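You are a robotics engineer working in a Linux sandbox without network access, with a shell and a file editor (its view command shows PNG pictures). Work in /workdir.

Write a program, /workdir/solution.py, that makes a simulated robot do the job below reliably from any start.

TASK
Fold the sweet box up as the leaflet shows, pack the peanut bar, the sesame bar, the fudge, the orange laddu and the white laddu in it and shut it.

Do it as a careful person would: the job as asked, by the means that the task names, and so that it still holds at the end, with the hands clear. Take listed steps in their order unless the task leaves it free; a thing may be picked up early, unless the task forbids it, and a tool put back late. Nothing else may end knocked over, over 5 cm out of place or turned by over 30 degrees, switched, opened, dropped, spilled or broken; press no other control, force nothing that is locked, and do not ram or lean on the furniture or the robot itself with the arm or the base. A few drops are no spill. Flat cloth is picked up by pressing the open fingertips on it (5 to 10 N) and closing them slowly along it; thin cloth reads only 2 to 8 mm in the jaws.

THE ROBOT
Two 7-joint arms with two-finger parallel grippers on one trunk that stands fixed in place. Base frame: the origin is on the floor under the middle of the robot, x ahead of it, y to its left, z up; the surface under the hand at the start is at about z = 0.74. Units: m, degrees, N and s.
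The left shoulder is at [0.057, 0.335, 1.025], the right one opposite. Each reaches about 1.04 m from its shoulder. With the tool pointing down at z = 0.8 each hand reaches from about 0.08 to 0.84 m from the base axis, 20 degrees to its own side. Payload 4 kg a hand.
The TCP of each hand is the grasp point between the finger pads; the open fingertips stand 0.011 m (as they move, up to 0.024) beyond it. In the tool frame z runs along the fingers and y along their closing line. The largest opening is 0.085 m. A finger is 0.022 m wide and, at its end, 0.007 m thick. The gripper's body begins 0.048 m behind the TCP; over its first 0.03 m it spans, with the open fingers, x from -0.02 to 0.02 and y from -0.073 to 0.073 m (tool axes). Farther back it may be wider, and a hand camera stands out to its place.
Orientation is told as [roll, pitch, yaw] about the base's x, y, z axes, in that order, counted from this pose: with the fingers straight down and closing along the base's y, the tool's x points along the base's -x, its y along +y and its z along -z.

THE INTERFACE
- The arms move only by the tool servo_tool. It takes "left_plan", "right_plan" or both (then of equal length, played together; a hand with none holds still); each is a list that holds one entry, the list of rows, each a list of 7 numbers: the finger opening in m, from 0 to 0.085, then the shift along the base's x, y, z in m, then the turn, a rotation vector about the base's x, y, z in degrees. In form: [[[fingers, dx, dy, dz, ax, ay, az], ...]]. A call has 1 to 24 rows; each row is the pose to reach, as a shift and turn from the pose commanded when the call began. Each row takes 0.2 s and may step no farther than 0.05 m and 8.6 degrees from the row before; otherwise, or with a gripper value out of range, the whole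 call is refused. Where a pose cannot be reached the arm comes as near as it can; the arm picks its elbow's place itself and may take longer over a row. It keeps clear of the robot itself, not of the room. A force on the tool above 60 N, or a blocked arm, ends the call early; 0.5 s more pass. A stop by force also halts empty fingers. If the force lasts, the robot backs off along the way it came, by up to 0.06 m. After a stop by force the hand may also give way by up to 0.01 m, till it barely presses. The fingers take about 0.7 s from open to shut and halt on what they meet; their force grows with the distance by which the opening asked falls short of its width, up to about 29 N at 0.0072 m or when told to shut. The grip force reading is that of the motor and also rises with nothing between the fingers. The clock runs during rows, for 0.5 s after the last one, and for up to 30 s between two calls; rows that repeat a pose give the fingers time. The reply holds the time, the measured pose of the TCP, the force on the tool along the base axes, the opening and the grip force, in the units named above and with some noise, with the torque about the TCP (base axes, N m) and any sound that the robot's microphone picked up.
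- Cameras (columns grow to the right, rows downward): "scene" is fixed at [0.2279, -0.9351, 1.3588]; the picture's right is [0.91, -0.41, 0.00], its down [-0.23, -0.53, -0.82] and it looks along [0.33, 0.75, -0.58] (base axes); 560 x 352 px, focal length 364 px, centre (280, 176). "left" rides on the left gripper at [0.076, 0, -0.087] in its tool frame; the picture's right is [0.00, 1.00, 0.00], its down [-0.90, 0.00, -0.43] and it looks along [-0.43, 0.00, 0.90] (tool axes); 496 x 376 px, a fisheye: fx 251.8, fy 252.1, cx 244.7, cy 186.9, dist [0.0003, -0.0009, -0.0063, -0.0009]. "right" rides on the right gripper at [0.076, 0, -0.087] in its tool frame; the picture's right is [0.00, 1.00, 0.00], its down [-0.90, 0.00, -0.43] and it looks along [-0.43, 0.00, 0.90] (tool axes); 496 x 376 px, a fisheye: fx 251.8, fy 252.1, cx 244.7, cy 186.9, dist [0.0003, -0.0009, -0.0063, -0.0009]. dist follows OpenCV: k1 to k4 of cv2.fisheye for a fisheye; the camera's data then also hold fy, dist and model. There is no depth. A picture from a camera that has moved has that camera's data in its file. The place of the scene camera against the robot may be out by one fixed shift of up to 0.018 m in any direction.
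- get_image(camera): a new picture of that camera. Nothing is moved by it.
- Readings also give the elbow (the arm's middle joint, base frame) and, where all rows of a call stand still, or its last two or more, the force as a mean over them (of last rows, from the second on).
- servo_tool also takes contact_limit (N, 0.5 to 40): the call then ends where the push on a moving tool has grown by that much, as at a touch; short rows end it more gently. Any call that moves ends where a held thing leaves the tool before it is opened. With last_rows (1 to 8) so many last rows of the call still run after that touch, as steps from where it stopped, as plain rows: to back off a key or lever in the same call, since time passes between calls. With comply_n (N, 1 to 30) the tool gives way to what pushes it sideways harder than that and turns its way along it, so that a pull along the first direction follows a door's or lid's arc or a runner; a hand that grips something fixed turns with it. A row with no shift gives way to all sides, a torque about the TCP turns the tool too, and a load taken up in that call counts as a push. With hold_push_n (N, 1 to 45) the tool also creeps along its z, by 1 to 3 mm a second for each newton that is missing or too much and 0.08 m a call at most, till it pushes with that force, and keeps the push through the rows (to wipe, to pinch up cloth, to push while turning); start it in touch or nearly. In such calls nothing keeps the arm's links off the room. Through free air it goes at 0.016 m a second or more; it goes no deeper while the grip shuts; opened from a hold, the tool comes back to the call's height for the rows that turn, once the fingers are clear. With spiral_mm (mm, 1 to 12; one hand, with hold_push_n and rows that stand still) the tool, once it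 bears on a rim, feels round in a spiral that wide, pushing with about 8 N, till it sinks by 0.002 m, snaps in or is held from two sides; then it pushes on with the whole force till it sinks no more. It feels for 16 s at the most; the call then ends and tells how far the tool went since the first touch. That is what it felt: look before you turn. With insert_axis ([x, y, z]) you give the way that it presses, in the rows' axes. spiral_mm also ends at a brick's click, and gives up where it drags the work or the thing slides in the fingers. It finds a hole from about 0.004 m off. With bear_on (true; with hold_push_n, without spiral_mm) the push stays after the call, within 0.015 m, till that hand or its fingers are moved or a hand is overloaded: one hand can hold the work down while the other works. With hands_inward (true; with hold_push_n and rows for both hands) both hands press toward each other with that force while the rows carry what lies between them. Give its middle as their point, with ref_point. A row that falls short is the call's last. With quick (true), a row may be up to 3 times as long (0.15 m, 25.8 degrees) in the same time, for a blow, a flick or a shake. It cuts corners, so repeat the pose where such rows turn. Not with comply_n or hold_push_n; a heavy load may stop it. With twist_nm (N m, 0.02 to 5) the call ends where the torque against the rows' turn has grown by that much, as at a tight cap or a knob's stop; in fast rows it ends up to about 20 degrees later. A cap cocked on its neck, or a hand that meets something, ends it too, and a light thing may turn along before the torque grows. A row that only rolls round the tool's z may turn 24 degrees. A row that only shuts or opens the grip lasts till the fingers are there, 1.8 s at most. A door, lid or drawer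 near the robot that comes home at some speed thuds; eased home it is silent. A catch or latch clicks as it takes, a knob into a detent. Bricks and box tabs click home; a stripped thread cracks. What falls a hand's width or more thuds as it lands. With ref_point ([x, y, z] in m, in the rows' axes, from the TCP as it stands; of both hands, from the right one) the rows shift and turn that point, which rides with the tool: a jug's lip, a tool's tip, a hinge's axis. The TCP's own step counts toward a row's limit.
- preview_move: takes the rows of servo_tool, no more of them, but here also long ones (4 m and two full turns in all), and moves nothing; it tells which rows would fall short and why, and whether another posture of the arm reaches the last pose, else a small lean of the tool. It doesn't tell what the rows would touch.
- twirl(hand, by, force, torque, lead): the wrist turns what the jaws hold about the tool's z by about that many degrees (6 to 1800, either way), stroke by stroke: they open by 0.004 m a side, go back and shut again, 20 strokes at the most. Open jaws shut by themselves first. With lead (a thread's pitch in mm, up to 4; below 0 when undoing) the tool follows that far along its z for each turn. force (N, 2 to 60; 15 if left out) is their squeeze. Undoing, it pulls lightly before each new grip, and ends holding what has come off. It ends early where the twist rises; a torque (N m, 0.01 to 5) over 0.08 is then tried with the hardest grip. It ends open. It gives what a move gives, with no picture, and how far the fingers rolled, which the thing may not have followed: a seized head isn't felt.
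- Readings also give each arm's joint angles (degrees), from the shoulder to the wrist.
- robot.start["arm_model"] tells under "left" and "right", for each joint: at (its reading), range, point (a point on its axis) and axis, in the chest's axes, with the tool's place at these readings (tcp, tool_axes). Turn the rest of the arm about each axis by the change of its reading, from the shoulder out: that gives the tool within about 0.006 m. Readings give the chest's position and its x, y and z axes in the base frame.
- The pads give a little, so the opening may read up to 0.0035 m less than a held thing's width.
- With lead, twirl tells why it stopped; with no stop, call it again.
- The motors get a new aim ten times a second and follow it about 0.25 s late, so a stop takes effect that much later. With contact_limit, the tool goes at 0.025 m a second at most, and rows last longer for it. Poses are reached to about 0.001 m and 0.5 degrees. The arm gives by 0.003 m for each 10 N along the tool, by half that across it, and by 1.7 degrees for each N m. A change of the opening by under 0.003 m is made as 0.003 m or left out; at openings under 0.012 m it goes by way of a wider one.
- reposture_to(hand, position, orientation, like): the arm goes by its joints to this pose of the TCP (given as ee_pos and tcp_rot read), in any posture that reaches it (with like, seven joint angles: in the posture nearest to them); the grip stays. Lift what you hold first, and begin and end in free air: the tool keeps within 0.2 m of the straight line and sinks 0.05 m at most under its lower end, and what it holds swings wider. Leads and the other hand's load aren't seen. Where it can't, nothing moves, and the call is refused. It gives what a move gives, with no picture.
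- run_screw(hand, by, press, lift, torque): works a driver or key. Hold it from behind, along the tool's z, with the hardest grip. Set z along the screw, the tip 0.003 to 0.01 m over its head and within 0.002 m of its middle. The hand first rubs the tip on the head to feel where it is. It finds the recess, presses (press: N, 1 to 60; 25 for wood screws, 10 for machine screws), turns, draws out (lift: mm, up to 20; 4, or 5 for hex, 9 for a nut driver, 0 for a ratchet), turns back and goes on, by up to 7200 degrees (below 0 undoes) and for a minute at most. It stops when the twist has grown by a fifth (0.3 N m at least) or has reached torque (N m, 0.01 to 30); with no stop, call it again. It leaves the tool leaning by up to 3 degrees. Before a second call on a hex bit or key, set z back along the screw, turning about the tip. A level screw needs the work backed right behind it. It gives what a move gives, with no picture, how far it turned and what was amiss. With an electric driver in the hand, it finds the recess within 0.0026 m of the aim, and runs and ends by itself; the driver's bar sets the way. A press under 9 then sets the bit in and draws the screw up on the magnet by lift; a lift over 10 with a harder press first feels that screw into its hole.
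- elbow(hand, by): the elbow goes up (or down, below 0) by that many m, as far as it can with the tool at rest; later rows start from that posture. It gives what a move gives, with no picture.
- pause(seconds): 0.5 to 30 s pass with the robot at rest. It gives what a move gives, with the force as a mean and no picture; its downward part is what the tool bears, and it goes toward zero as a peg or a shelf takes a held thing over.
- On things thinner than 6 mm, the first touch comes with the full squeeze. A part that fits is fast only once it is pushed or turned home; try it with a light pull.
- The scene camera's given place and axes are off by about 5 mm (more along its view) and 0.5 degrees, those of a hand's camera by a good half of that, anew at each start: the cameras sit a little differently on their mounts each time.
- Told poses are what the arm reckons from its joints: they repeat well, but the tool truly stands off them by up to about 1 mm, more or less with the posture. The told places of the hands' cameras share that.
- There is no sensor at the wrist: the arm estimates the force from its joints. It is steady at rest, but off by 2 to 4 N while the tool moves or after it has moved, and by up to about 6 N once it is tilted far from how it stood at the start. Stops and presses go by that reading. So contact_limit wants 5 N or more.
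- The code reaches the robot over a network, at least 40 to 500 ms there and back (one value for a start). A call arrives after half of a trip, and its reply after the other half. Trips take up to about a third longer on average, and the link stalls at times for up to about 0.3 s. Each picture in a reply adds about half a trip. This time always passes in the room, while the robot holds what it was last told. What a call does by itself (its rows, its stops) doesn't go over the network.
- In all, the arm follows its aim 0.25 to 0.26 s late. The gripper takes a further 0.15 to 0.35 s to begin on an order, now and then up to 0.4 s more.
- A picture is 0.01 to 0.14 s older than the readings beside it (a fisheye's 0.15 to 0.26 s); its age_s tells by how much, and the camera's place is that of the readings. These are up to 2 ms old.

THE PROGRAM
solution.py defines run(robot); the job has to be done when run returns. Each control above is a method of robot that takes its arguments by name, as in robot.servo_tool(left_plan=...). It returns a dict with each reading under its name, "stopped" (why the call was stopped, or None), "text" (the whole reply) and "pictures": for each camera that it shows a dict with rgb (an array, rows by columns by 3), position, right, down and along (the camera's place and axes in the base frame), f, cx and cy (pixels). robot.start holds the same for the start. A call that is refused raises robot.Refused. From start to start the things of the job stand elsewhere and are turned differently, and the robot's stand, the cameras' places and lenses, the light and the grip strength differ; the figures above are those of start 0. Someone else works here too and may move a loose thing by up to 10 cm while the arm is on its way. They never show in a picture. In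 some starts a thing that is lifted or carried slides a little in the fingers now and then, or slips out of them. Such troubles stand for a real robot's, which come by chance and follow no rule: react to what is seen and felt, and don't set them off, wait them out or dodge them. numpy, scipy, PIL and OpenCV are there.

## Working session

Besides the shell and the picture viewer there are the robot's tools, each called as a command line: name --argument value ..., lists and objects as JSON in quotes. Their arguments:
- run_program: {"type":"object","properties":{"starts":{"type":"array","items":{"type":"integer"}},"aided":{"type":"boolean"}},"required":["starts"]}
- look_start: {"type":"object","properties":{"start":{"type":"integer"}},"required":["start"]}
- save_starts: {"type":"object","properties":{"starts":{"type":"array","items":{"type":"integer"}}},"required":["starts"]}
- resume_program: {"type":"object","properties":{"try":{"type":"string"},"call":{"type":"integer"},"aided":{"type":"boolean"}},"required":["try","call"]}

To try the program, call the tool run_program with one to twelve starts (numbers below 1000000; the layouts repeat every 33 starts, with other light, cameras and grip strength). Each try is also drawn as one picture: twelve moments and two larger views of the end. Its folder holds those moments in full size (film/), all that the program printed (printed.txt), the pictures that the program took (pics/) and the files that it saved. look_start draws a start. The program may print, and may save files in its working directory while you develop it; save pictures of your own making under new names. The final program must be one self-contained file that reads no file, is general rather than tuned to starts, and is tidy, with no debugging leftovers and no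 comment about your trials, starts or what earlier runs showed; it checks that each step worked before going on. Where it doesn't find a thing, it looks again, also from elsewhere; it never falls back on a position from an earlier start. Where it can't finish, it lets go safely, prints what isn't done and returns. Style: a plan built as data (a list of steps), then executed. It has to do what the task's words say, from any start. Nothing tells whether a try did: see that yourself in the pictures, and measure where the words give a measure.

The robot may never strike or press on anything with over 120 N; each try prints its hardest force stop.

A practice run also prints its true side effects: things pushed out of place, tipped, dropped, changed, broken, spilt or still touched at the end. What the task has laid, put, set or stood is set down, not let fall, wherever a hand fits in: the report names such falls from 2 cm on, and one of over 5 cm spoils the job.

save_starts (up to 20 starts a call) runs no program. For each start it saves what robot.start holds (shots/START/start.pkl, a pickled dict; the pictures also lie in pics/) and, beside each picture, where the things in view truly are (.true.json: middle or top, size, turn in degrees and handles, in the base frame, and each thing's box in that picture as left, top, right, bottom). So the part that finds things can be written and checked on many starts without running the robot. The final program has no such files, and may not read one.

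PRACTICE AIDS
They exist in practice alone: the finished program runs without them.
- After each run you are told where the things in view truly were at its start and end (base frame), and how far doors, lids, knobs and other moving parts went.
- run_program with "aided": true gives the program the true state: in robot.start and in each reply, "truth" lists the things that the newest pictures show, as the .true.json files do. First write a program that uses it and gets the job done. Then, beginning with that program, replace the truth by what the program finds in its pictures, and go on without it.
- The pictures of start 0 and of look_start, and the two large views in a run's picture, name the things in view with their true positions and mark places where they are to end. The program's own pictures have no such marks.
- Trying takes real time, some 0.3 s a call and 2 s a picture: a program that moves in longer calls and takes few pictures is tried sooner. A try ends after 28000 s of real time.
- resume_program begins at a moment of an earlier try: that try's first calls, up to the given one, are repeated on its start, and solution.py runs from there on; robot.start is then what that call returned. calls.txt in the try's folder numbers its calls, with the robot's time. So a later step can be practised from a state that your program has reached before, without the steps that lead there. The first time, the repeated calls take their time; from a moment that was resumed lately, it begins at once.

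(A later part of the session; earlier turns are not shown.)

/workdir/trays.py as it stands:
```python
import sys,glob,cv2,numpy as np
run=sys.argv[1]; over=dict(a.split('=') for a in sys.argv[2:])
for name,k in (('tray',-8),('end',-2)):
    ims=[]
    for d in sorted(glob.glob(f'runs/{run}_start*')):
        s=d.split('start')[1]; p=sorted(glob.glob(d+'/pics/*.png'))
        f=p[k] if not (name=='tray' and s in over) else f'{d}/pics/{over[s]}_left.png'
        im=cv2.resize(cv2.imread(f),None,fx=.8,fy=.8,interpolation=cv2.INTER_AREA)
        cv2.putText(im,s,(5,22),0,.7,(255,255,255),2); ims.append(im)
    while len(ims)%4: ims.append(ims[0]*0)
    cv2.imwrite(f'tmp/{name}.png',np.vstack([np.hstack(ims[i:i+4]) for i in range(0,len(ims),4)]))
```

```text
truly, at the start (base frame, m): sweet box middle [0.555, -0.199, 0.741], turned 166.0 degrees; peanut bar middle [0.788, 0.193, 0.75], turned 167.0 degrees; sweet box inside top [0.555, -0.2, 0.743], turned 166.0 degrees; sesame bar middle [0.486, 0.15, 0.75], turned -178.0 degrees; fudge middle [0.663, 0.147, 0.751], turned 1.0 degrees; orange laddu middle [0.654, 0.063, 0.756], turned 148.0 degrees; white laddu middle [0.575, 0.159, 0.756], turned -80.0 degrees; sweet box right side middle [0.441, -0.171, 0.741], turned to -0.0 degrees (shut 90.0, open 0.0); sweet box right front ear middle [0.47, -0.052, 0.741], turned to -0.0 degrees (shut 90.0, open 0.0); sweet box front wall middle [0.584, -0.08, 0.741], turned to -0.0 degrees (shut 90.0, open 0.0); sweet box wall top middle [0.591, -0.052, 0.741], turned to -0.0 degrees (shut 90.0, open 0.0); sweet box inner wall middle [0.598, -0.024, 0.741], turned to -0.0 degrees (shut 90.0, open 0.0); sweet box right back ear middle [0.412, -0.289, 0.741], turned to 0.0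 degrees (shut 90.0, open 0.0); sweet box back wall middle [0.526, -0.318, 0.741], turned to -0.0 degrees (shut 90.0, open 0.0); sweet box left side middle [0.669, -0.227, 0.741], turned to 0.0 degrees (shut 90.0, open 0.0); sweet box left front ear middle [0.698, -0.108, 0.741], turned to -0.0 degrees (shut 90.0, open 0.0)
truly, at the end (base frame, m): sweet box inside top [0.518, -0.157, 0.743], turned 180.0 degrees; sweet box wall top middle [0.518, -0.062, 0.793], turned to 89.4 degrees (shut 90.0, open 0.0); sweet box front wall middle [0.519, -0.058, 0.767], turned to 89.4 degrees (shut 90.0, open 0.0); sweet box lid flap middle [0.518, -0.07, 0.769], turned to 86.8 degrees (shut 90.0, open 0.0); sweet box inner wall middle [0.518, -0.066, 0.767], turned to 89.8 degrees (shut 90.0, open 0.0); sweet box back wall middle [0.518, -0.253, 0.767], turned to 87.7 degrees (shut 90.0, open 0.0); sweet box lid middle [0.518, -0.162, 0.791], turned to 93.0 degrees (shut 90.0, open 0.0); sweet box right side middle [0.426, -0.155, 0.767], turned to 89.4 degrees (shut 90.0, open 0.0); sweet box left lid wing middle [0.605, -0.159, 0.771], turned to 89.6 degrees (shut 90.0, open 0.0); sweet box left side middle [0.61, -0.156, 0.767], turned to 89.4 degrees (shut 90.0, open 0.0); leaflet middle [0.909, -0.18, 0.873], turned -98.0 degrees
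truly, parts that move: sweet box right side turns from 90 (shut) to 0 (open) degrees: -0 at the start, -0 to 161.6 on the way, 89.4 at the end; sweet box right front ear turns from 90 (shut) to 0 (open) degrees: -0 at the start, -78.9 to 133.5 on the way, 89.6 at the end; sweet box front wall turns from 90 (shut) to 0 (open) degrees: -0 at the start, -0 to 91.6 on the way, 89.4 at the end; sweet box wall top turns from 90 (shut) to 0 (open) degrees: -0 at the start, -0 to 92 on the way, 89.4 at the end; sweet box inner wall turns from 90 (shut) to 0 (open) degrees: -0 at the start, -0 to 120.5 on the way, 89.8 at the end; sweet box right back ear turns from 90 (shut) to 0 (open) degrees: 0 at the start, -78.9 to 172 on the way, 89.4 at the end; sweet box back wall turns from 90 (shut) to 0 (open) degrees: -0 at the start, -0.9 to 90.5 on the way, 87.7 at the end; sweet box left side turns from 90 (shut) to 0 (open) degrees: 0 at the start, 0 to 160.8 on the way, 89.4 at the end
The box is folded, packed and shut.

start 180: the program ran to its end; ended at 628 s after 370 calls; force stops 0; side effects: none; picture: runs/109_start180/film.png
truly, at the start (base frame, m): sweet box middle [0.565, -0.124, 0.741], turned 167.0 degrees; peanut bar middle [0.622, 0.189, 0.75], turned 13.0 degrees; sweet box inside top [0.565, -0.126, 0.743], turned 167.0 degrees; sesame bar middle [0.734, 0.282, 0.75], turned 45.0 degrees; fudge middle [0.511, 0.165, 0.751], turned -131.0 degrees; orange laddu middle [0.751, 0.032, 0.756], turned -104.0 degrees; white laddu middle [0.734, 0.182, 0.756], turned 123.0 degrees; sweet box right side middle [0.451, -0.097, 0.741], turned to 0.0 degrees (shut 90.0, open 0.0); sweet box right back ear middle [0.423, -0.216, 0.741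], turned to 0.0 degrees (shut 90.0, open 0.0); sweet box back wall middle [0.537, -0.243, 0.741], turned to -0.0 degrees (shut 90.0, open 0.0); sweet box right front ear middle [0.479, 0.022, 0.741], turned to -0.0 degrees (shut 90.0, open 0.0); sweet box inner wall middle [0.606, 0.05, 0.741], turned to 0.0 degrees (shut 90.0, open 0.0); sweet box right lid wing middle [0.405, -0.336, 0.741], turned to 0.0 degrees (shut 90.0, open 0.0); sweet box wall top middle [0.6, 0.023, 0.741], turned to -0.0 degrees (shut 90.0, open 0.0); sweet box front wall middle [0.593, -0.005, 0.741], turned to -0.0 degrees (shut 90.0, open 0.0); sweet box lid middle [0.51, -0.357, 0.741], turned to 0.0 degrees (shut 90.0, open 0.0)
truly, at the end (base frame, m): sweet box inside top [0.523, -0.144, 0.743], turned -180.0 degrees; sweet box wall top middle [0.522, -0.049, 0.792], turned to 93.3 degrees (shut 90.0, open 0.0); sweet box front wall middle [0.522, -0.045, 0.767], turned to 89.5 degrees (shut 90.0, open 0.0); sweet box inner wall middle [0.522, -0.053, 0.767], turned to 85.9 degrees (shut 90.0, open 0.0); sweet box lid flap middle [0.522, -0.057, 0.768], turned to 86.2 degrees (shut 90.0, open 0.0); sweet box back wall middle [0.523, -0.24, 0.767], turned to 87.6 degrees (shut 90.0, open 0.0); sweet box lid middle [0.523, -0.149, 0.791], turned to 93.5 degrees (shut 90.0, open 0.0); sweet box right side middle [0.431, -0.143, 0.767], turned to 89.7 degrees (shut 90.0, open 0.0); sweet box left lid wing middle [0.61, -0.146, 0.77], turned to 89.6 degrees (shut 90.0, open 0.0); sweet box left side middle [0.614, -0.142, 0.767], turned to 89.7 degrees (shut 90.0, open 0.0); leaflet middle [0.942, -0.065, 0.873], turned -85.0 degrees
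truly, parts that move: sweet box right side turns from 90 (shut) to 0 (open) degrees: 0 at the start, 0 to 161.5 on the way, 89.7 at the end; sweet box right back ear turns from 90 (shut) to 0 (open) degrees: 0 at the start, -78.9 to 172 on the way, 89.5 at the end; sweet box back wall turns from 90 (shut) to 0 (open) degrees: -0 at the start, -0.4 to 90.5 on the way, 87.6 at the end; sweet box right front ear turns from 90 (shut) to 0 (open) degrees: -0 at the start, -78.9 to 132.4 on the way, 89.6 at the end; sweet box inner wall turns from 90 (shut) to 0 (open) degrees: 0 at the start, 0 to 108 on the way, 85.9 at the end; sweet box right lid wing turns from 90 (shut) to 0 (open) degrees: 0 at the start, 0 to 172 on the way, 95.1 at the end; sweet box wall top turns from 90 (shut) to 0 (open) degrees: -0 at the start, -0 to 96.4 on the way, 93.3 at the end; sweet box front wall turns from 90 (shut) to 0 (open) degrees: -0 at the start, -0 to 91.4 on the way, 89.5 at the end
The box is folded, packed and shut.

start 181: the program ran to its end; ended at 581 s after 385 calls; force stops 0; side effects: none; picture: runs/109_start181/film.png
truly, at the start (base frame, m): sweet box middle [0.584, -0.238, 0.741], turned -144.0 degrees; peanut bar middle [0.792, -0.013, 0.75], turned -168.0 degrees; sweet box inside top [0.585, -0.24, 0.743], turned -144.0 degrees; sesame bar middle [0.66, 0.057, 0.75], turned -141.0 degrees; fudge middle [0.623, 0.208, 0.751], turned 151.0 degrees; orange laddu middle [0.506, 0.028, 0.756], turned 53.0 degrees; white laddu middle [0.497, 0.117, 0.756], turned -111.0 degrees; sweet box right side middle [0.489, -0.306, 0.741], turned to 0.0 degrees (shut 90.0, open 0.0); sweet box right front ear middle [0.417, -0.207, 0.741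], turned to -0.0 degrees (shut 90.0, open 0.0); sweet box front wall middle [0.512, -0.139, 0.741], turned to -0.0 degrees (shut 90.0, open 0.0); sweet box wall top middle [0.496, -0.115, 0.741], turned to -0.0 degrees (shut 90.0, open 0.0); sweet box inner wall middle [0.479, -0.092, 0.741], turned to 0.0 degrees (shut 90.0, open 0.0); sweet box right back ear middle [0.56, -0.405, 0.741], turned to 0.0 degrees (shut 90.0, open 0.0); sweet box back wall middle [0.655, -0.337, 0.741], turned to -0.0 degrees (shut 90.0, open 0.0); sweet box left side middle [0.679, -0.17, 0.741], turned to 0.0 degrees (shut 90.0, open 0.0); sweet box left front ear middle [0.607, -0.07, 0.741], turned to -0.0 degrees (shut 90.0, open 0.0)
truly, at the end (base frame, m): sweet box inside top [0.52, -0.153, 0.743], turned -180.0 degrees; sweet box wall top middle [0.52, -0.057, 0.793], turned to 89.9 degrees (shut 90.0, open 0.0); sweet box front wall middle [0.52, -0.054, 0.767], turned to 89.4 degrees (shut 90.0, open 0.0); sweet box inner wall middle [0.52, -0.061, 0.767], turned to 89.3 degrees (shut 90.0, open 0.0); sweet box lid flap middle [0.52, -0.066, 0.769], turned to 86.6 degrees (shut 90.0, open 0.0); sweet box back wall middle [0.52, -0.249, 0.767], turned to 87.6 degrees (shut 90.0, open 0.0); sweet box lid middle [0.52, -0.158, 0.791], turned to 93.2 degrees (shut 90.0, open 0.0); sweet box right lid wing middle [0.433, -0.155, 0.771], turned to 89.3 degrees (shut 90.0, open 0.0); sweet box right side middle [0.429, -0.151, 0.767], turned to 89.4 degrees (shut 90.0, open 0.0); sweet box left lid wing middle [0.608, -0.155, 0.771], turned to 88.9 degrees (shut 90.0, open 0.0); sweet box left side middle [0.612, -0.151, 0.767], turned to 89.4 degrees (shut 90.0, open 0.0);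 leaflet middle [0.954, -0.323, 0.873], turned -74.0 degrees
truly, parts that move: sweet box right side turns from 90 (shut) to 0 (open) degrees: 0 at the start, 0 to 161.6 on the way, 89.4 at the end; sweet box right front ear turns from 90 (shut) to 0 (open) degrees: -0 at the start, -78.9 to 132.1 on the way, 89.6 at the end; sweet box front wall turns from 90 (shut) to 0 (open) degrees: -0 at the start, -0 to 91.9 on the way, 89.4 at the end; sweet box wall top turns from 90 (shut) to 0 (open) degrees: -0 at the start, -0 to 92.6 on the way, 89.9 at the end; sweet box inner wall turns from 90 (shut) to 0 (open) degrees: 0 at the start, 0 to 120.9 on the way, 89.3 at the end; sweet box right back ear turns from 90 (shut) to 0 (open) degrees: 0 at the start, -78.9 to 172 on the way, 89.5 at the end; sweet box back wall turns from 90 (shut) to 0 (open) degrees: -0 at the start, -1.1 to 90.5 on the way, 87.6 at the end; sweet box left side turns from 90 (shut) to 0 (open) degrees: 0 at the start, 0 to 160.8 on the way, 89.4 at the end
The box is folded, packed and shut.
```

```bash
cd /workdir && python3 trays.py 109 && python3 -c "
import cv2
im=cv2.imread('tmp/tray.png'); cv2.imwrite('tmp/tray_s.png',cv2.resize(im,None,fx=.6,fy=.6,interpolation=cv2.INTER_AREA))"
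```

```text
(no output)
```

View /workdir/tmp/tray_s.png

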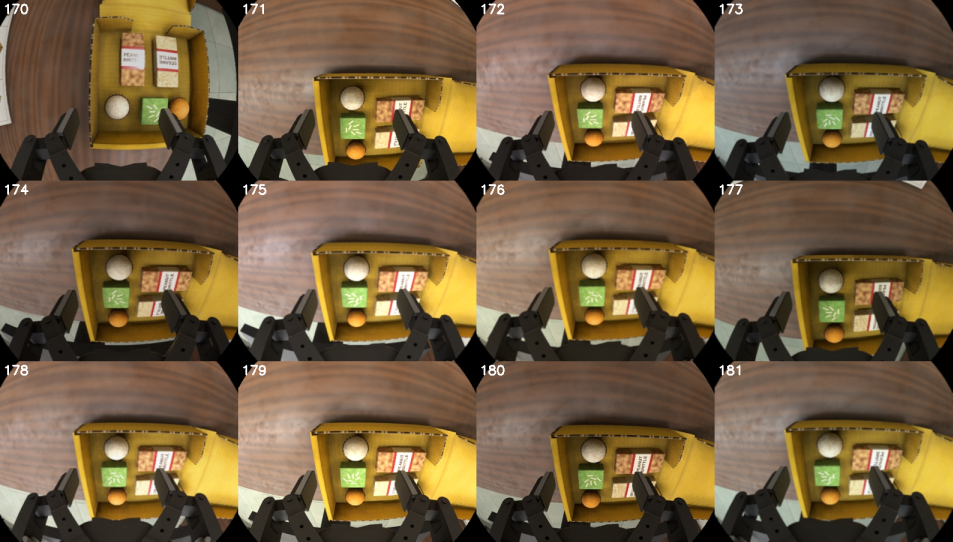

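run_program --starts '[194,195,196,197,198,199,200,201,202,223,225,226]'

```text
start 194: the program ran to its end; ended at 554 s after 372 calls; force stops 0; side effects: none; picture: runs/110_start194/film.png
truly, at the start (base frame, m): sweet box middle [0.639, -0.202, 0.741], turned -173.0 degrees; peanut bar middle [0.682, 0.074, 0.75], turned -79.0 degrees; sweet box inside top [0.639, -0.204, 0.743], turned -173.0 degrees; sesame bar middle [0.591, 0.171, 0.75], turned -28.0 degrees; fudge middle [0.844, 0.193, 0.751], turned -98.0 degrees; orange laddu middle [0.502, 0.168, 0.756], turned -63.0 degrees; white laddu middle [0.678, 0.278, 0.756], turned -19.0 degrees; sweet box right side middle [0.523, -0.217, 0.741], turned to 0.0 degrees (shut 90.0, open 0.0); sweet box right front ear middle [0.508, -0.095, 0.741], turned to -0.0 degrees (shut 90.0, open 0.0); sweet box front wall middle [0.624, -0.081, 0.741], turned to -0.0 degrees (shut 90.0, open 0.0); sweet box wall top middle [0.62, -0.052, 0.741], turned to -0.0 degrees (shut 90.0, open 0.0); sweet box inner wall middle [0.617, -0.024, 0.741], turned to 0.0 degrees (shut 90.0, open 0.0); sweet box right back ear middle [0.538, -0.337, 0.741], turned to 0.0 degrees (shut 90.0, open 0.0); sweet box back wall middle [0.654, -0.323, 0.741], turned to -0.0 degrees (shut 90.0, open 0.0); sweet box left side middle [0.755, -0.188, 0.741], turned to 0.0 degrees (shut 90.0, open 0.0); sweet box left front ear middle [0.74, -0.066, 0.741], turned to -0.0 degrees (shut 90.0, open 0.0)
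truly, at the end (base frame, m): sweet box inside top [0.566, -0.108, 0.743], turned 180.0 degrees; sweet box wall top middle [0.566, -0.012, 0.793], turned to 88.1 degrees (shut 90.0, open 0.0); sweet box front wall middle [0.566, -0.009, 0.767], turned to 89.4 degrees (shut 90.0, open 0.0); sweet box inner wall middle [0.566, -0.016, 0.768], turned to 91.1 degrees (shut 90.0, open 0.0); sweet box lid flap middle [0.566, -0.021, 0.769], turned to 86.9 degrees (shut 90.0, open 0.0); sweet box back wall middle [0.565, -0.204, 0.767], turned to 87.9 degrees (shut 90.0, open 0.0); sweet box left front ear middle [0.629, -0.013, 0.767], turned to 89.6 degrees (shut 90.0, open 0.0); sweet box lid middle [0.566, -0.113, 0.791], turned to 92.9 degrees (shut 90.0, open 0.0); sweet box right lid wing middle [0.479, -0.109, 0.771], turned to 89.6 degrees (shut 90.0, open 0.0); sweet box right side middle [0.474, -0.105, 0.767], turned to 89.3 degrees (shut 90.0, open 0.0); sweet box left lid wing middle [0.653, -0.11, 0.771], turned to 88.8 degrees (shut 90.0, open 0.0); sweet box left side middle [0.657, -0.106, 0.767], turned to 89.3 degrees (shut 90.0, open 0.0); leaflet middle [0.997, -0.175, 0.873], turned -90.0 degrees
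truly, parts that move: sweet box right side turns from 90 (shut) to 0 (open) degrees: 0 at the start, 0 to 161.3 on the way, 89.3 at the end; sweet box right front ear turns from 90 (shut) to 0 (open) degrees: -0 at the start, -78.9 to 133 on the way, 89.6 at the end; sweet box front wall turns from 90 (shut) to 0 (open) degrees: -0 at the start, -0 to 91.9 on the way, 89.4 at the end; sweet box wall top turns from 90 (shut) to 0 (open) degrees: -0 at the start, -0 to 90.8 on the way, 88.1 at the end; sweet box inner wall turns from 90 (shut) to 0 (open) degrees: 0 at the start, 0 to 120.8 on the way, 91.1 at the end; sweet box right back ear turns from 90 (shut) to 0 (open) degrees: 0 at the start, -78.9 to 172 on the way, 89.5 at the end; sweet box back wall turns from 90 (shut) to 0 (open) degrees: -0 at the start, -0.7 to 90.5 on the way, 87.9 at the end; sweet box left side turns from 90 (shut) to 0 (open) degrees: 0 at the start, 0 to 160.6 on the way, 89.3 at the end
The box is folded, packed and shut.

start 195: the program ran to its end; ended at 697 s after 374 calls; force stops 0; side effects: none; picture: runs/110_start195/film.png
truly, at the start (base frame, m): sweet box middle [0.605, -0.137, 0.741], turned -176.0 degrees; peanut bar middle [0.722, 0.238, 0.75], turned -105.0 degrees; sweet box inside top [0.605, -0.139, 0.743], turned -176.0 degrees; sesame bar middle [0.848, 0.177, 0.75], turned 112.0 degrees; fudge middle [0.585, 0.223, 0.751], turned 12.0 degrees; orange laddu middle [0.558, 0.139, 0.756], turned 113.0 degrees; white laddu middle [0.678, 0.141, 0.756], turned -75.0 degrees; sweet box right side middle [0.488, -0.146, 0.741], turned to 0.0 degrees (shut 90.0, open 0.0); sweet box right front ear middle [0.479, -0.024, 0.741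], turned to -0.0 degrees (shut 90.0, open 0.0); sweet box front wall middle [0.596, -0.015, 0.741], turned to -0.0 degrees (shut 90.0, open 0.0); sweet box right back ear middle [0.498, -0.267, 0.741], turned to 0.0 degrees (shut 90.0, open 0.0); sweet box wall top middle [0.594, 0.014, 0.741], turned to -0.0 degrees (shut 90.0, open 0.0); sweet box back wall middle [0.614, -0.259, 0.741], turned to -0.0 degrees (shut 90.0, open 0.0); sweet box inner wall middle [0.592, 0.042, 0.741], turned to 0.0 degrees (shut 90.0, open 0.0); sweet box left side middle [0.722, -0.128, 0.741], turned to 0.0 degrees (shut 90.0, open 0.0); sweet box left front ear middle [0.713, -0.006, 0.741], turned to -0.0 degrees (shut 90.0, open 0.0)
truly, at the end (base frame, m): sweet box inside top [0.565, -0.105, 0.743], turned 180.0 degrees; sweet box wall top middle [0.566, -0.01, 0.793], turned to 89.9 degrees (shut 90.0, open 0.0); sweet box front wall middle [0.566, -0.006, 0.767], turned to 89.4 degrees (shut 90.0, open 0.0); sweet box inner wall middle [0.566, -0.014, 0.767], turned to 89.3 degrees (shut 90.0, open 0.0); sweet box lid flap middle [0.566, -0.018, 0.769], turned to 86.9 degrees (shut 90.0, open 0.0); sweet box back wall middle [0.564, -0.201, 0.767], turned to 87.9 degrees (shut 90.0, open 0.0); sweet box lid middle [0.565, -0.11, 0.791], turned to 92.9 degrees (shut 90.0, open 0.0); sweet box right lid wing middle [0.479, -0.106, 0.771], turned to 93.2 degrees (shut 90.0, open 0.0); sweet box right side middle [0.473, -0.103, 0.767], turned to 89.4 degrees (shut 90.0, open 0.0); sweet box left lid wing middle [0.652, -0.108, 0.771], turned to 90.1 degrees (shut 90.0, open 0.0); sweet box left side middle [0.657, -0.104, 0.767], turned to 89.4 degrees (shut 90.0, open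 0.0); leaflet middle [0.964, -0.255, 0.873], turned -93.0 degrees
truly, parts that move: sweet box right side turns from 90 (shut) to 0 (open) degrees: 0 at the start, 0 to 161.2 on the way, 89.4 at the end; sweet box right front ear turns from 90 (shut) to 0 (open) degrees: -0 at the start, -78.6 to 132.4 on the way, 89.6 at the end; sweet box front wall turns from 90 (shut) to 0 (open) degrees: -0 at the start, -0 to 91.4 on the way, 89.4 at the end; sweet box right back ear turns from 90 (shut) to 0 (open) degrees: 0 at the start, -78.6 to 172 on the way, 90 at the end; sweet box wall top turns from 90 (shut) to 0 (open) degrees: -0 at the start, -0 to 91.4 on the way, 89.9 at the end; sweet box back wall turns from 90 (shut) to 0 (open) degrees: -0 at the start, -0.8 to 90.5 on the way, 87.9 at the end; sweet box inner wall turns from 90 (shut) to 0 (open) degrees: 0 at the start, 0 to 109.3 on the way, 89.3 at the end; sweet box left side turns from 90 (shut) to 0 (open) degrees: 0 at the start, 0 to 160.6 on the way, 89.4 at the end
crease the far wing: the far wing slipped off the finger
The box is folded, packed and shut.

start 196: the program ran to its end; ended at 603 s after 373 calls; force stops 0; side effects: none; picture: runs/110_start196/film.png
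truly, at the start (base frame, m): sweet box middle [0.657, -0.264, 0.741], turned 179.0 degrees; peanut bar middle [0.668, 0.03, 0.75], turned 24.0 degrees; sweet box inside top [0.657, -0.265, 0.743], turned 179.0 degrees; sesame bar middle [0.742, 0.245, 0.75], turned 71.0 degrees; fudge middle [0.563, 0.061, 0.751], turned 139.0 degrees; orange laddu middle [0.81, 0.063, 0.756], turned 83.0 degrees; white laddu middle [0.695, 0.156, 0.756], turned -118.0 degrees; sweet box right side middle [0.54, -0.262, 0.741], turned to 0.0 degrees (shut 90.0, open 0.0); sweet box right front ear middle [0.542, -0.14, 0.741], turned to -0.0 degrees (shut 90.0, open 0.0); sweet box right back ear middle [0.538, -0.384, 0.741], turned to 0.0 degrees (shut 90.0, open 0.0); sweet box front wall middle [0.659, -0.141, 0.741], turned to -0.0 degrees (shut 90.0, open 0.0); sweet box wall top middle [0.659, -0.113, 0.741], turned to -0.0 degrees (shut 90.0, open 0.0); sweet box back wall middle [0.655, -0.386, 0.741], turned to -0.0 degrees (shut 90.0, open 0.0); sweet box inner wall middle [0.659, -0.084, 0.741], turned to 0.0 degrees (shut 90.0, open 0.0); sweet box right lid wing middle [0.546, -0.505, 0.741], turned to 0.0 degrees (shut 90.0, open 0.0); sweet box left side middle [0.774, -0.265, 0.741], turned to 0.0 degrees (shut 90.0, open 0.0)
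truly, at the end (base frame, m): sweet box inside top [0.569, -0.103, 0.743], turned 179.0 degrees; sweet box wall top middle [0.57, -0.008, 0.793], turned to 89.4 degrees (shut 90.0, open 0.0); sweet box front wall middle [0.57, -0.004, 0.767], turned to 89.4 degrees (shut 90.0, open 0.0); sweet box lid flap middle [0.57, -0.016, 0.769], turned to 86.7 degrees (shut 90.0, open 0.0); sweet box inner wall middle [0.57, -0.012, 0.767], turned to 89.8 degrees (shut 90.0, open 0.0); sweet box back wall middle [0.567, -0.199, 0.767], turned to 87.6 degrees (shut 90.0, open 0.0); sweet box left front ear middle [0.632, -0.009, 0.767], turned to 89.6 degrees (shut 90.0, open 0.0); sweet box lid middle [0.568, -0.108, 0.791], turned to 93.1 degrees (shut 90.0, open 0.0); sweet box right lid wing middle [0.483, -0.104, 0.771], turned to 94.4 degrees (shut 90.0, open 0.0); sweet box right side middle [0.477, -0.1, 0.767], turned to 89.4 degrees (shut 90.0, open 0.0); sweet box left lid wing middle [0.656, -0.106, 0.771], turned to 89.3 degrees (shut 90.0, open 0.0); sweet box left side middle [0.66, -0.103, 0.767], turned to 89.4 degrees (shut 90.0, open 0.0); leaflet middle [0.959, -0.183, 0.873], turned -92.0 degrees
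truly, parts that move: sweet box right side turns from 90 (shut) to 0 (open) degrees: 0 at the start, 0 to 161.3 on the way, 89.4 at the end; sweet box right front ear turns from 90 (shut) to 0 (open) degrees: -0 at the start, -78.8 to 132.3 on the way, 89.6 at the end; sweet box right back ear turns from 90 (shut) to 0 (open) degrees: 0 at the start, -78.8 to 172 on the way, 89.5 at the end; sweet box front wall turns from 90 (shut) to 0 (open) degrees: -0 at the start, -0 to 91.7 on the way, 89.4 at the end; sweet box wall top turns from 90 (shut) to 0 (open) degrees: -0 at the start, -0 to 91.2 on the way, 89.4 at the end; sweet box back wall turns from 90 (shut) to 0 (open) degrees: -0 at the start, -0.6 to 90.5 on the way, 87.6 at the end; sweet box inner wall turns from 90 (shut) to 0 (open) degrees: 0 at the start, 0 to 115.3 on the way, 89.8 at the end; sweet box right lid wing turns from 90 (shut) to 0 (open) degrees: 0 at the start, 0 to 172 on the way, 94.4 at the end
The box is folded, packed and shut.

start 197: the program ran to its end; ended at 621 s after 391 calls; force stops 0; side effects: none; picture: runs/110_start197/film.png
truly, at the start (base frame, m): sweet box middle [0.631, -0.218, 0.741], turned 145.0 degrees; peanut bar middle [0.682, 0.175, 0.75], turned 68.0 degrees; sweet box inside top [0.63, -0.219, 0.743], turned 145.0 degrees; sesame bar middle [0.551, 0.331, 0.75], turned 139.0 degrees; fudge middle [0.634, 0.043, 0.751], turned 115.0 degrees; orange laddu middle [0.548, 0.127, 0.756], turned -81.0 degrees; white laddu middle [0.737, 0.086, 0.756], turned 122.0 degrees; sweet box right back ear middle [0.465, -0.251, 0.741], turned to 0.0 degrees (shut 90.0, open 0.0); sweet box right side middle [0.535, -0.151, 0.741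], turned to 0.0 degrees (shut 90.0, open 0.0); sweet box right lid wing middle [0.404, -0.355, 0.741], turned to 0.0 degrees (shut 90.0, open 0.0); sweet box back wall middle [0.561, -0.318, 0.741], turned to -0.0 degrees (shut 90.0, open 0.0); sweet box right front ear middle [0.606, -0.051, 0.741], turned to -0.0 degrees (shut 90.0, open 0.0); sweet box lid middle [0.494, -0.414, 0.741], turned to 0.0 degrees (shut 90.0, open 0.0); sweet box front wall middle [0.701, -0.118, 0.741], turned to -0.0 degrees (shut 90.0, open 0.0); sweet box wall top middle [0.718, -0.094, 0.741], turned to -0.0 degrees (shut 90.0, open 0.0)
truly, at the end (base frame, m): sweet box inside top [0.518, -0.151, 0.743], turned 180.0 degrees; sweet box wall top middle [0.518, -0.056, 0.793], turned to 88.9 degrees (shut 90.0, open 0.0); sweet box front wall middle [0.518, -0.053, 0.767], turned to 89.4 degrees (shut 90.0, open 0.0); sweet box inner wall middle [0.518, -0.06, 0.768], turned to 90.3 degrees (shut 90.0, open 0.0); sweet box lid flap middle [0.518, -0.064, 0.768], turned to 87.2 degrees (shut 90.0, open 0.0); sweet box back wall middle [0.518, -0.247, 0.767], turned to 88.2 degrees (shut 90.0, open 0.0); sweet box lid middle [0.518, -0.156, 0.791], turned to 92.7 degrees (shut 90.0, open 0.0); sweet box right lid wing middle [0.431, -0.153, 0.771], turned to 90.4 degrees (shut 90.0, open 0.0); sweet box right side middle [0.426, -0.15, 0.767], turned to 89.3 degrees (shut 90.0, open 0.0); sweet box left lid wing middle [0.605, -0.153, 0.771], turned to 89.3 degrees (shut 90.0, open 0.0); sweet box left side middle [0.61, -0.15, 0.767], turned to 89.3 degrees (shut 90.0, open 0.0)
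truly, parts that move: sweet box right back ear turns from 90 (shut) to 0 (open) degrees: 0 at the start, -78.9 to 172 on the way, 89.5 at the end; sweet box right side turns from 90 (shut) to 0 (open) degrees: 0 at the start, 0 to 161.6 on the way, 89.3 at the end; sweet box right lid wing turns from 90 (shut) to 0 (open) degrees: 0 at the start, 0 to 168.1 on the way, 90.4 at the end; sweet box back wall turns from 90 (shut) to 0 (open) degrees: -0 at the start, -2.2 to 90.5 on the way, 88.2 at the end; sweet box right front ear turns from 90 (shut) to 0 (open) degrees: -0 at the start, -78.9 to 133.2 on the way, 89.6 at the end; sweet box lid turns from 90 (shut) to 0 (open) degrees: 0 at the start, -2.1 to 92.7 on the way, 92.7 at the end; sweet box front wall turns from 90 (shut) to 0 (open) degrees: -0 at the start, -0 to 91.8 on the way, 89.4 at the end; sweet box wall top turns from 90 (shut) to 0 (open) degrees: -0 at the start, -0 to 91.6 on the way, 88.9 at the end
The box is folded, packed and shut.

start 198: the program ran to its end; ended at 655 s after 378 calls; force stops 0; side effects: none; picture: runs/110_start198/film.png
truly, at the start (base frame, m): sweet box middle [0.576, -0.261, 0.741], turned -168.0 degrees; peanut bar middle [0.748, 0.195, 0.75], turned -121.0 degrees; sweet box inside top [0.576, -0.262, 0.743], turned -168.0 degrees; sesame bar middle [0.549, 0.277, 0.75], turned 161.0 degrees; fudge middle [0.521, 0.137, 0.751], turned 123.0 degrees; orange laddu middle [0.523, 0.026, 0.756], turned -5.0 degrees; white laddu middle [0.687, 0.113, 0.756], turned 163.0 degrees; sweet box right front ear middle [0.437, -0.165, 0.741], turned to -0.0 degrees (shut 90.0, open 0.0); sweet box front wall middle [0.551, -0.141, 0.741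], turned to -0.0 degrees (shut 90.0, open 0.0); sweet box right side middle [0.461, -0.285, 0.741], turned to 0.0 degrees (shut 90.0, open 0.0); sweet box wall top middle [0.545, -0.113, 0.741], turned to -0.0 degrees (shut 90.0, open 0.0); sweet box inner wall middle [0.539, -0.085, 0.741], turned to 0.0 degrees (shut 90.0, open 0.0); sweet box left front ear middle [0.666, -0.117, 0.741], turned to -0.0 degrees (shut 90.0, open 0.0); sweet box left side middle [0.691, -0.237, 0.741], turned to 0.0 degrees (shut 90.0, open 0.0); sweet box right back ear middle [0.486, -0.404, 0.741], turned to 0.0 degrees (shut 90.0, open 0.0); sweet box back wall middle [0.601, -0.38, 0.741], turned to -0.0 degrees (shut 90.0, open 0.0)
truly, at the end (base frame, m): sweet box inside top [0.471, -0.198, 0.743], turned 179.0 degrees; sweet box wall top middle [0.472, -0.103, 0.792], turned to 90.7 degrees (shut 90.0, open 0.0); sweet box front wall middle [0.472, -0.1, 0.767], turned to 89.4 degrees (shut 90.0, open 0.0); sweet box inner wall middle [0.472, -0.107, 0.767], turned to 88.5 degrees (shut 90.0, open 0.0); sweet box lid flap middle [0.472, -0.111, 0.768], turned to 86.4 degrees (shut 90.0, open 0.0); sweet box back wall middle [0.469, -0.294, 0.767], turned to 87.6 degrees (shut 90.0, open 0.0); sweet box lid middle [0.47, -0.204, 0.791], turned to 93.4 degrees (shut 90.0, open 0.0); sweet box right lid wing middle [0.384, -0.199, 0.771], turned to 90.8 degrees (shut 90.0, open 0.0); sweet box right side middle [0.379, -0.195, 0.767], turned to 89.4 degrees (shut 90.0, open 0.0); sweet box left lid wing middle [0.557, -0.202, 0.771], turned to 90.4 degrees (shut 90.0, open 0.0); sweet box left side middle [0.562, -0.198, 0.767], turned to 89.4 degrees (shut 90.0, open 0.0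); leaflet middle [0.891, -0.12, 0.873], turned -92.0 degrees
truly, parts that move: sweet box right front ear turns from 90 (shut) to 0 (open) degrees: -0 at the start, -78.9 to 132.9 on the way, 89.6 at the end; sweet box front wall turns from 90 (shut) to 0 (open) degrees: -0 at the start, -0 to 91.8 on the way, 89.4 at the end; sweet box right side turns from 90 (shut) to 0 (open) degrees: 0 at the start, 0 to 161.8 on the way, 89.4 at the end; sweet box wall top turns from 90 (shut) to 0 (open) degrees: -0 at the start, -0 to 93.2 on the way, 90.7 at the end; sweet box inner wall turns from 90 (shut) to 0 (open) degrees: 0 at the start, 0 to 121.4 on the way, 88.5 at the end; sweet box left front ear turns from 90 (shut) to 0 (open) degrees: -0 at the start, -78.6 to 133.2 on the way, 89.6 at the end; sweet box left side turns from 90 (shut) to 0 (open) degrees: 0 at the start, 0 to 161.2 on the way, 89.4 at the end; sweet box right back ear turns from 90 (shut) to 0 (open) degrees: 0 at the start, -78.9 to 172 on the way, 89.4 at the end
The box is folded, packed and shut.

start 199: the program ran to its end; ended at 603 s after 380 calls; force stops 0; side effects: none; picture: runs/110_start199/film.png
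truly, at the start (base frame, m): sweet box middle [0.596, -0.326, 0.741], turned 172.0 degrees; peanut bar middle [0.62, 0.061, 0.75], turned 104.0 degrees; sweet box inside top [0.596, -0.328, 0.743], turned 172.0 degrees; sesame bar middle [0.528, 0.067, 0.75], turned -9.0 degrees; fudge middle [0.634, 0.146, 0.751], turned 8.0 degrees; orange laddu middle [0.517, 0.189, 0.756], turned -37.0 degrees; white laddu middle [0.756, 0.044, 0.756], turned -58.0 degrees; sweet box right side middle [0.48, -0.31, 0.741], turned to 0.0 degrees (shut 90.0, open 0.0); sweet box right front ear middle [0.496, -0.189, 0.741], turned to -0.0 degrees (shut 90.0, open 0.0); sweet box right back ear middle [0.463, -0.431, 0.741], turned to 0.0 degrees (shut 90.0, open 0.0); sweet box front wall middle [0.612, -0.205, 0.741], turned to -0.0 degrees (shut 90.0, open 0.0); sweet box back wall middle [0.579, -0.447, 0.741], turned to -0.0 degrees (shut 90.0, open 0.0); sweet box wall top middle [0.616, -0.177, 0.741], turned to -0.0 degrees (shut 90.0, open 0.0); sweet box inner wall middle [0.62, -0.148, 0.741], turned to 0.0 degrees (shut 90.0, open 0.0); sweet box left side middle [0.712, -0.342, 0.741], turned to 0.0 degrees (shut 90.0, open 0.0); sweet box left front ear middle [0.728, -0.221, 0.741], turned to -0.0 degrees (shut 90.0, open 0.0)
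truly, at the end (base frame, m): sweet box inside top [0.517, -0.153, 0.743], turned 180.0 degrees; sweet box wall top middle [0.517, -0.057, 0.793], turned to 89.4 degrees (shut 90.0, open 0.0); sweet box front wall middle [0.517, -0.054, 0.767], turned to 89.4 degrees (shut 90.0, open 0.0); sweet box inner wall middle [0.517, -0.061, 0.767], turned to 89.8 degrees (shut 90.0, open 0.0); sweet box lid flap middle [0.517, -0.066, 0.769], turned to 86.6 degrees (shut 90.0, open 0.0); sweet box back wall middle [0.516, -0.249, 0.767], turned to 87.6 degrees (shut 90.0, open 0.0); sweet box lid middle [0.517, -0.158, 0.791], turned to 93.1 degrees (shut 90.0, open 0.0); sweet box right lid wing middle [0.431, -0.155, 0.771], turned to 94.5 degrees (shut 90.0, open 0.0); sweet box right side middle [0.425, -0.151, 0.767], turned to 89.4 degrees (shut 90.0, open 0.0); sweet box left lid wing middle [0.604, -0.155, 0.771], turned to 89.2 degrees (shut 90.0, open 0.0); sweet box left side middle [0.608, -0.151, 0.767], turned to 89.4 degrees (shut 90.0, open 0.0); leaflet middle [0.905, -0.363, 0.873], turned -88.0 degrees
truly, parts that move: sweet box right side turns from 90 (shut) to 0 (open) degrees: 0 at the start, 0 to 161.7 on the way, 89.4 at the end; sweet box right front ear turns from 90 (shut) to 0 (open) degrees: -0 at the start, -78.9 to 132.2 on the way, 89.6 at the end; sweet box right back ear turns from 90 (shut) to 0 (open) degrees: 0 at the start, -78.9 to 172 on the way, 89.5 at the end; sweet box front wall turns from 90 (shut) to 0 (open) degrees: -0 at the start, -0 to 92 on the way, 89.4 at the end; sweet box back wall turns from 90 (shut) to 0 (open) degrees: -0 at the start, -1.3 to 90.5 on the way, 87.6 at the end; sweet box wall top turns from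 90 (shut) to 0 (open) degrees: -0 at the start, -0 to 92.3 on the way, 89.4 at the end; sweet box inner wall turns from 90 (shut) to 0 (open) degrees: 0 at the start, 0 to 122.5 on the way, 89.8 at the end; sweet box left side turns from 90 (shut) to 0 (open) degrees: 0 at the start, 0 to 161 on the way, 89.4 at the end
The box is folded, packed and shut.

start 200: the program ran to its end; ended at 646 s after 385 calls; force stops 0; side effects: none; picture: runs/110_start200/film.png
truly, at the start (base frame, m): sweet box middle [0.699, 0.042, 0.741], turned 146.0 degrees; peanut bar middle [0.701, 0.398, 0.75], turned 28.0 degrees; sweet box inside top [0.698, 0.04, 0.743], turned 146.0 degrees; sesame bar middle [0.572, 0.317, 0.75], turned 32.0 degrees; fudge middle [0.706, 0.286, 0.751], turned 118.0 degrees; orange laddu middle [0.493, -0.027, 0.756], turned 18.0 degrees; white laddu middle [0.469, 0.102, 0.756], turned 9.0 degrees; sweet box right front ear middle [0.671, 0.209, 0.741], turned to -0.0 degrees (shut 90.0, open 0.0); sweet box right lid wing middle [0.475, -0.1, 0.741], turned to 0.0 degrees (shut 90.0, open 0.0); sweet box right side middle [0.602, 0.107, 0.741], turned to 0.0 degrees (shut 90.0, open 0.0); sweet box right back ear middle [0.534, 0.006, 0.741], turned to 0.0 degrees (shut 90.0, open 0.0); sweet box lid middle [0.565, -0.157, 0.741], turned to 0.0 degrees (shut 90.0, open 0.0); sweet box wall top middle [0.784, 0.167, 0.741], turned to -0.0 degrees (shut 90.0, open 0.0); sweet box front wall middle [0.768, 0.143, 0.741], turned to -0.0 degrees (shut 90.0, open 0.0); sweet box inner wall middle [0.8, 0.191, 0.741], turned to 0.0 degrees (shut 90.0, open 0.0); sweet box lid flap middle [0.502, -0.25, 0.741], turned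 to 0.0 degrees (shut 90.0, open 0.0)
truly, at the end (base frame, m): sweet box inside top [0.518, -0.158, 0.743], turned 180.0 degrees; sweet box wall top middle [0.519, -0.063, 0.793], turned to 89.3 degrees (shut 90.0, open 0.0); sweet box front wall middle [0.519, -0.06, 0.767], turned to 89.4 degrees (shut 90.0, open 0.0); sweet box inner wall middle [0.519, -0.067, 0.767], turned to 89.9 degrees (shut 90.0, open 0.0); sweet box lid flap middle [0.519, -0.072, 0.768], turned to 86.2 degrees (shut 90.0, open 0.0); sweet box back wall middle [0.518, -0.254, 0.767], turned to 87.6 degrees (shut 90.0, open 0.0); sweet box left front ear middle [0.581, -0.064, 0.767], turned to 89.6 degrees (shut 90.0, open 0.0); sweet box lid middle [0.518, -0.164, 0.791], turned to 93.5 degrees (shut 90.0, open 0.0); sweet box right lid wing middle [0.431, -0.16, 0.771], turned to 89.7 degrees (shut 90.0, open 0.0); sweet box right side middle [0.427, -0.156, 0.767], turned to 89.4 degrees (shut 90.0, open 0.0); sweet box left lid wing middle [0.606, -0.161, 0.771], turned to 89.1 degrees (shut 90.0, open 0.0); sweet box left side middle [0.61, -0.157, 0.767], turned to 89.4 degrees (shut 90.0, open 0.0)
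truly, parts that move: sweet box right front ear turns from 90 (shut) to 0 (open) degrees: -0 at the start, -76.3 to 133.2 on the way, 89.6 at the end; sweet box right lid wing turns from 90 (shut) to 0 (open) degrees: 0 at the start, 0 to 167.2 on the way, 89.7 at the end; sweet box right side turns from 90 (shut) to 0 (open) degrees: 0 at the start, 0 to 160.9 on the way, 89.4 at the end; sweet box right back ear turns from 90 (shut) to 0 (open) degrees: 0 at the start, -76.3 to 172 on the way, 89.5 at the end; sweet box lid turns from 90 (shut) to 0 (open) degrees: 0 at the start, -1.4 to 93.5 on the way, 93.5 at the end; sweet box wall top turns from 90 (shut) to 0 (open) degrees: -0 at the start, -0 to 92 on the way, 89.3 at the end; sweet box front wall turns from 90 (shut) to 0 (open) degrees: -0 at the start, -0 to 92 on the way, 89.4 at the end; sweet box inner wall turns from 90 (shut) to 0 (open) degrees: 0 at the start, 0 to 120.6 on the way, 89.9 at the end
The box is folded, packed and shut.

start 201: the program ran to its end; ended at 697 s after 396 calls; force stops 0; side effects: none; picture: runs/110_start201/film.png
truly, at the start (base frame, m): sweet box middle [0.57, -0.239, 0.741], turned 172.0 degrees; peanut bar middle [0.498, 0.151, 0.75], turned -3.0 degrees; sweet box inside top [0.57, -0.241, 0.743], turned 172.0 degrees; sesame bar middle [0.698, 0.043, 0.75], turned 9.0 degrees; fudge middle [0.813, -0.026, 0.751], turned 92.0 degrees; orange laddu middle [0.601, 0.072, 0.756], turned 17.0 degrees; white laddu middle [0.5, 0.028, 0.756], turned 155.0 degrees; sweet box right side middle [0.454, -0.223, 0.741], turned to 0.0 degrees (shut 90.0, open 0.0); sweet box right back ear middle [0.437, -0.343, 0.741], turned to 0.0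 degrees (shut 90.0, open 0.0); sweet box back wall middle [0.552, -0.36, 0.741], turned to -0.0 degrees (shut 90.0, open 0.0); sweet box right front ear middle [0.472, -0.101, 0.741], turned to -0.0 degrees (shut 90.0, open 0.0); sweet box front wall middle [0.588, -0.118, 0.741], turned to -0.0 degrees (shut 90.0, open 0.0); sweet box wall top middle [0.592, -0.09, 0.741], turned to -0.0 degrees (shut 90.0, open 0.0); sweet box left side middle [0.686, -0.256, 0.741], turned to 0.0 degrees (shut 90.0, open 0.0); sweet box inner wall middle [0.596, -0.062, 0.741], turned to 0.0 degrees (shut 90.0, open 0.0); sweet box right lid wing middle [0.429, -0.464, 0.741], turned to 0.0 degrees (shut 90.0, open 0.0)
truly, at the end (base frame, m): sweet box inside top [0.52, -0.153, 0.743], turned 179.0 degrees; sweet box wall top middle [0.522, -0.058, 0.793], turned to 89.8 degrees (shut 90.0, open 0.0); sweet box front wall middle [0.522, -0.055, 0.767], turned to 89.4 degrees (shut 90.0, open 0.0); sweet box inner wall middle [0.522, -0.062, 0.767], turned to 89.4 degrees (shut 90.0, open 0.0); sweet box lid flap middle [0.522, -0.066, 0.769], turned to 86.5 degrees (shut 90.0, open 0.0); sweet box back wall middle [0.519, -0.249, 0.767], turned to 87.6 degrees (shut 90.0, open 0.0); sweet box lid middle [0.52, -0.159, 0.791], turned to 93.2 degrees (shut 90.0, open 0.0); sweet box right lid wing middle [0.435, -0.155, 0.771], turned to 94.3 degrees (shut 90.0, open 0.0); sweet box right side middle [0.429, -0.151, 0.767], turned to 89.4 degrees (shut 90.0, open 0.0); sweet box left lid wing middle [0.607, -0.157, 0.771], turned to 90.0 degrees (shut 90.0, open 0.0); sweet box left side middle [0.612, -0.153, 0.767], turned to 89.4 degrees (shut 90.0, open 0.0)
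truly, parts that move: sweet box right side turns from 90 (shut) to 0 (open) degrees: 0 at the start, 0 to 161.3 on the way, 89.4 at the end; sweet box right back ear turns from 90 (shut) to 0 (open) degrees: 0 at the start, -77.5 to 172 on the way, 89.5 at the end; sweet box back wall turns from 90 (shut) to 0 (open) degrees: -0 at the start, -0.9 to 90.5 on the way, 87.6 at the end; sweet box right front ear turns from 90 (shut) to 0 (open) degrees: -0 at the start, -77.6 to 133.2 on the way, 89.6 at the end; sweet box front wall turns from 90 (shut) to 0 (open) degrees: -0 at the start, -0 to 92 on the way, 89.4 at the end; sweet box wall top turns from 90 (shut) to 0 (open) degrees: -0 at the start, -0 to 92.6 on the way, 89.8 at the end; sweet box left side turns from 90 (shut) to 0 (open) degrees: 0 at the start, 0 to 161.1 on the way, 89.4 at the end; sweet box inner wall turns from 90 (shut) to 0 (open) degrees: 0 at the start, 0 to 121.1 on the way, 89.4 at the end
The box is folded, packed and shut.

start 202: the program ran to its end; ended at 647 s after 399 calls; force stops 0; side effects: none; picture: runs/110_start202/film.png
truly, at the start (base frame, m): sweet box middle [0.665, -0.069, 0.741], turned 158.0 degrees; peanut bar middle [0.685, 0.198, 0.75], turned 87.0 degrees; sweet box inside top [0.665, -0.07, 0.743], turned 158.0 degrees; sesame bar middle [0.669, 0.347, 0.75], turned 55.0 degrees; fudge middle [0.535, 0.15, 0.751], turned 1.0 degrees; orange laddu middle [0.59, 0.221, 0.756], turned 112.0 degrees; white laddu middle [0.777, 0.311, 0.756], turned 127.0 degrees; sweet box right back ear middle [0.512, -0.139, 0.741], turned to 0.0 degrees (shut 90.0, open 0.0); sweet box right side middle [0.556, -0.026, 0.741], turned to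 0.0 degrees (shut 90.0, open 0.0); sweet box right lid wing middle [0.477, -0.255, 0.741], turned to 0.0 degrees (shut 90.0, open 0.0); sweet box back wall middle [0.621, -0.183, 0.741], turned to -0.0 degrees (shut 90.0, open 0.0); sweet box right front ear middle [0.602, 0.088, 0.741], turned to -0.0 degrees (shut 90.0, open 0.0); sweet box lid middle [0.578, -0.291, 0.741], turned to 0.0 degrees (shut 90.0, open 0.0); sweet box front wall middle [0.71, 0.045, 0.741], turned to -0.0 degrees (shut 90.0, open 0.0); sweet box inner wall middle [0.731, 0.098, 0.741], turned to 0.0 degrees (shut 90.0, open 0.0); sweet box wall top middle [0.721, 0.072, 0.741], turned to -0.0 degrees (shut 90.0, open 0.0)
truly, at the end (base frame, m): sweet box inside top [0.565, -0.101, 0.743], turned 179.0 degrees; sweet box wall top middle [0.566, -0.006, 0.793], turned to 88.1 degrees (shut 90.0, open 0.0); sweet box front wall middle [0.566, -0.002, 0.767], turned to 89.4 degrees (shut 90.0, open 0.0); sweet box inner wall middle [0.566, -0.009, 0.768], turned to 91.1 degrees (shut 90.0, open 0.0); sweet box lid flap middle [0.566, -0.014, 0.768], turned to 86.9 degrees (shut 90.0, open 0.0); sweet box back wall middle [0.564, -0.196, 0.767], turned to 88.1 degrees (shut 90.0, open 0.0); sweet box lid middle [0.565, -0.106, 0.791], turned to 92.9 degrees (shut 90.0, open 0.0); sweet box right lid wing middle [0.478, -0.102, 0.771], turned to 91.7 degrees (shut 90.0, open 0.0); sweet box right side middle [0.473, -0.098, 0.767], turned to 89.4 degrees (shut 90.0, open 0.0); sweet box left lid wing middle [0.652, -0.104, 0.771], turned to 89.0 degrees (shut 90.0, open 0.0); sweet box left side middle [0.657, -0.1, 0.767], turned to 89.4 degrees (shut 90.0, open 0.0)
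truly, parts that move: sweet box right back ear turns from 90 (shut) to 0 (open) degrees: 0 at the start, -78.9 to 172 on the way, 89.5 at the end; sweet box right side turns from 90 (shut) to 0 (open) degrees: 0 at the start, 0 to 161.3 on the way, 89.4 at the end; sweet box right lid wing turns from 90 (shut) to 0 (open) degrees: 0 at the start, 0 to 172 on the way, 91.7 at the end; sweet box back wall turns from 90 (shut) to 0 (open) degrees: -0 at the start, -2 to 90.5 on the way, 88.1 at the end; sweet box right front ear turns from 90 (shut) to 0 (open) degrees: -0 at the start, -78.9 to 132.9 on the way, 89.6 at the end; sweet box lid turns from 90 (shut) to 0 (open) degrees: 0 at the start, -1.6 to 92.9 on the way, 92.9 at the end; sweet box front wall turns from 90 (shut) to 0 (open) degrees: -0 at the start, -0 to 92.1 on the way, 89.4 at the end; sweet box inner wall turns from 90 (shut) to 0 (open) degrees: 0 at the start, 0 to 120.9 on the way, 91.1 at the end
roll the inner wall in: the box isn't where it was
The box is folded, packed and shut.

start 223: the program ran to its end; ended at 835 s after 433 calls; force stops 0; side effects: none; picture: runs/110_start223/film.png
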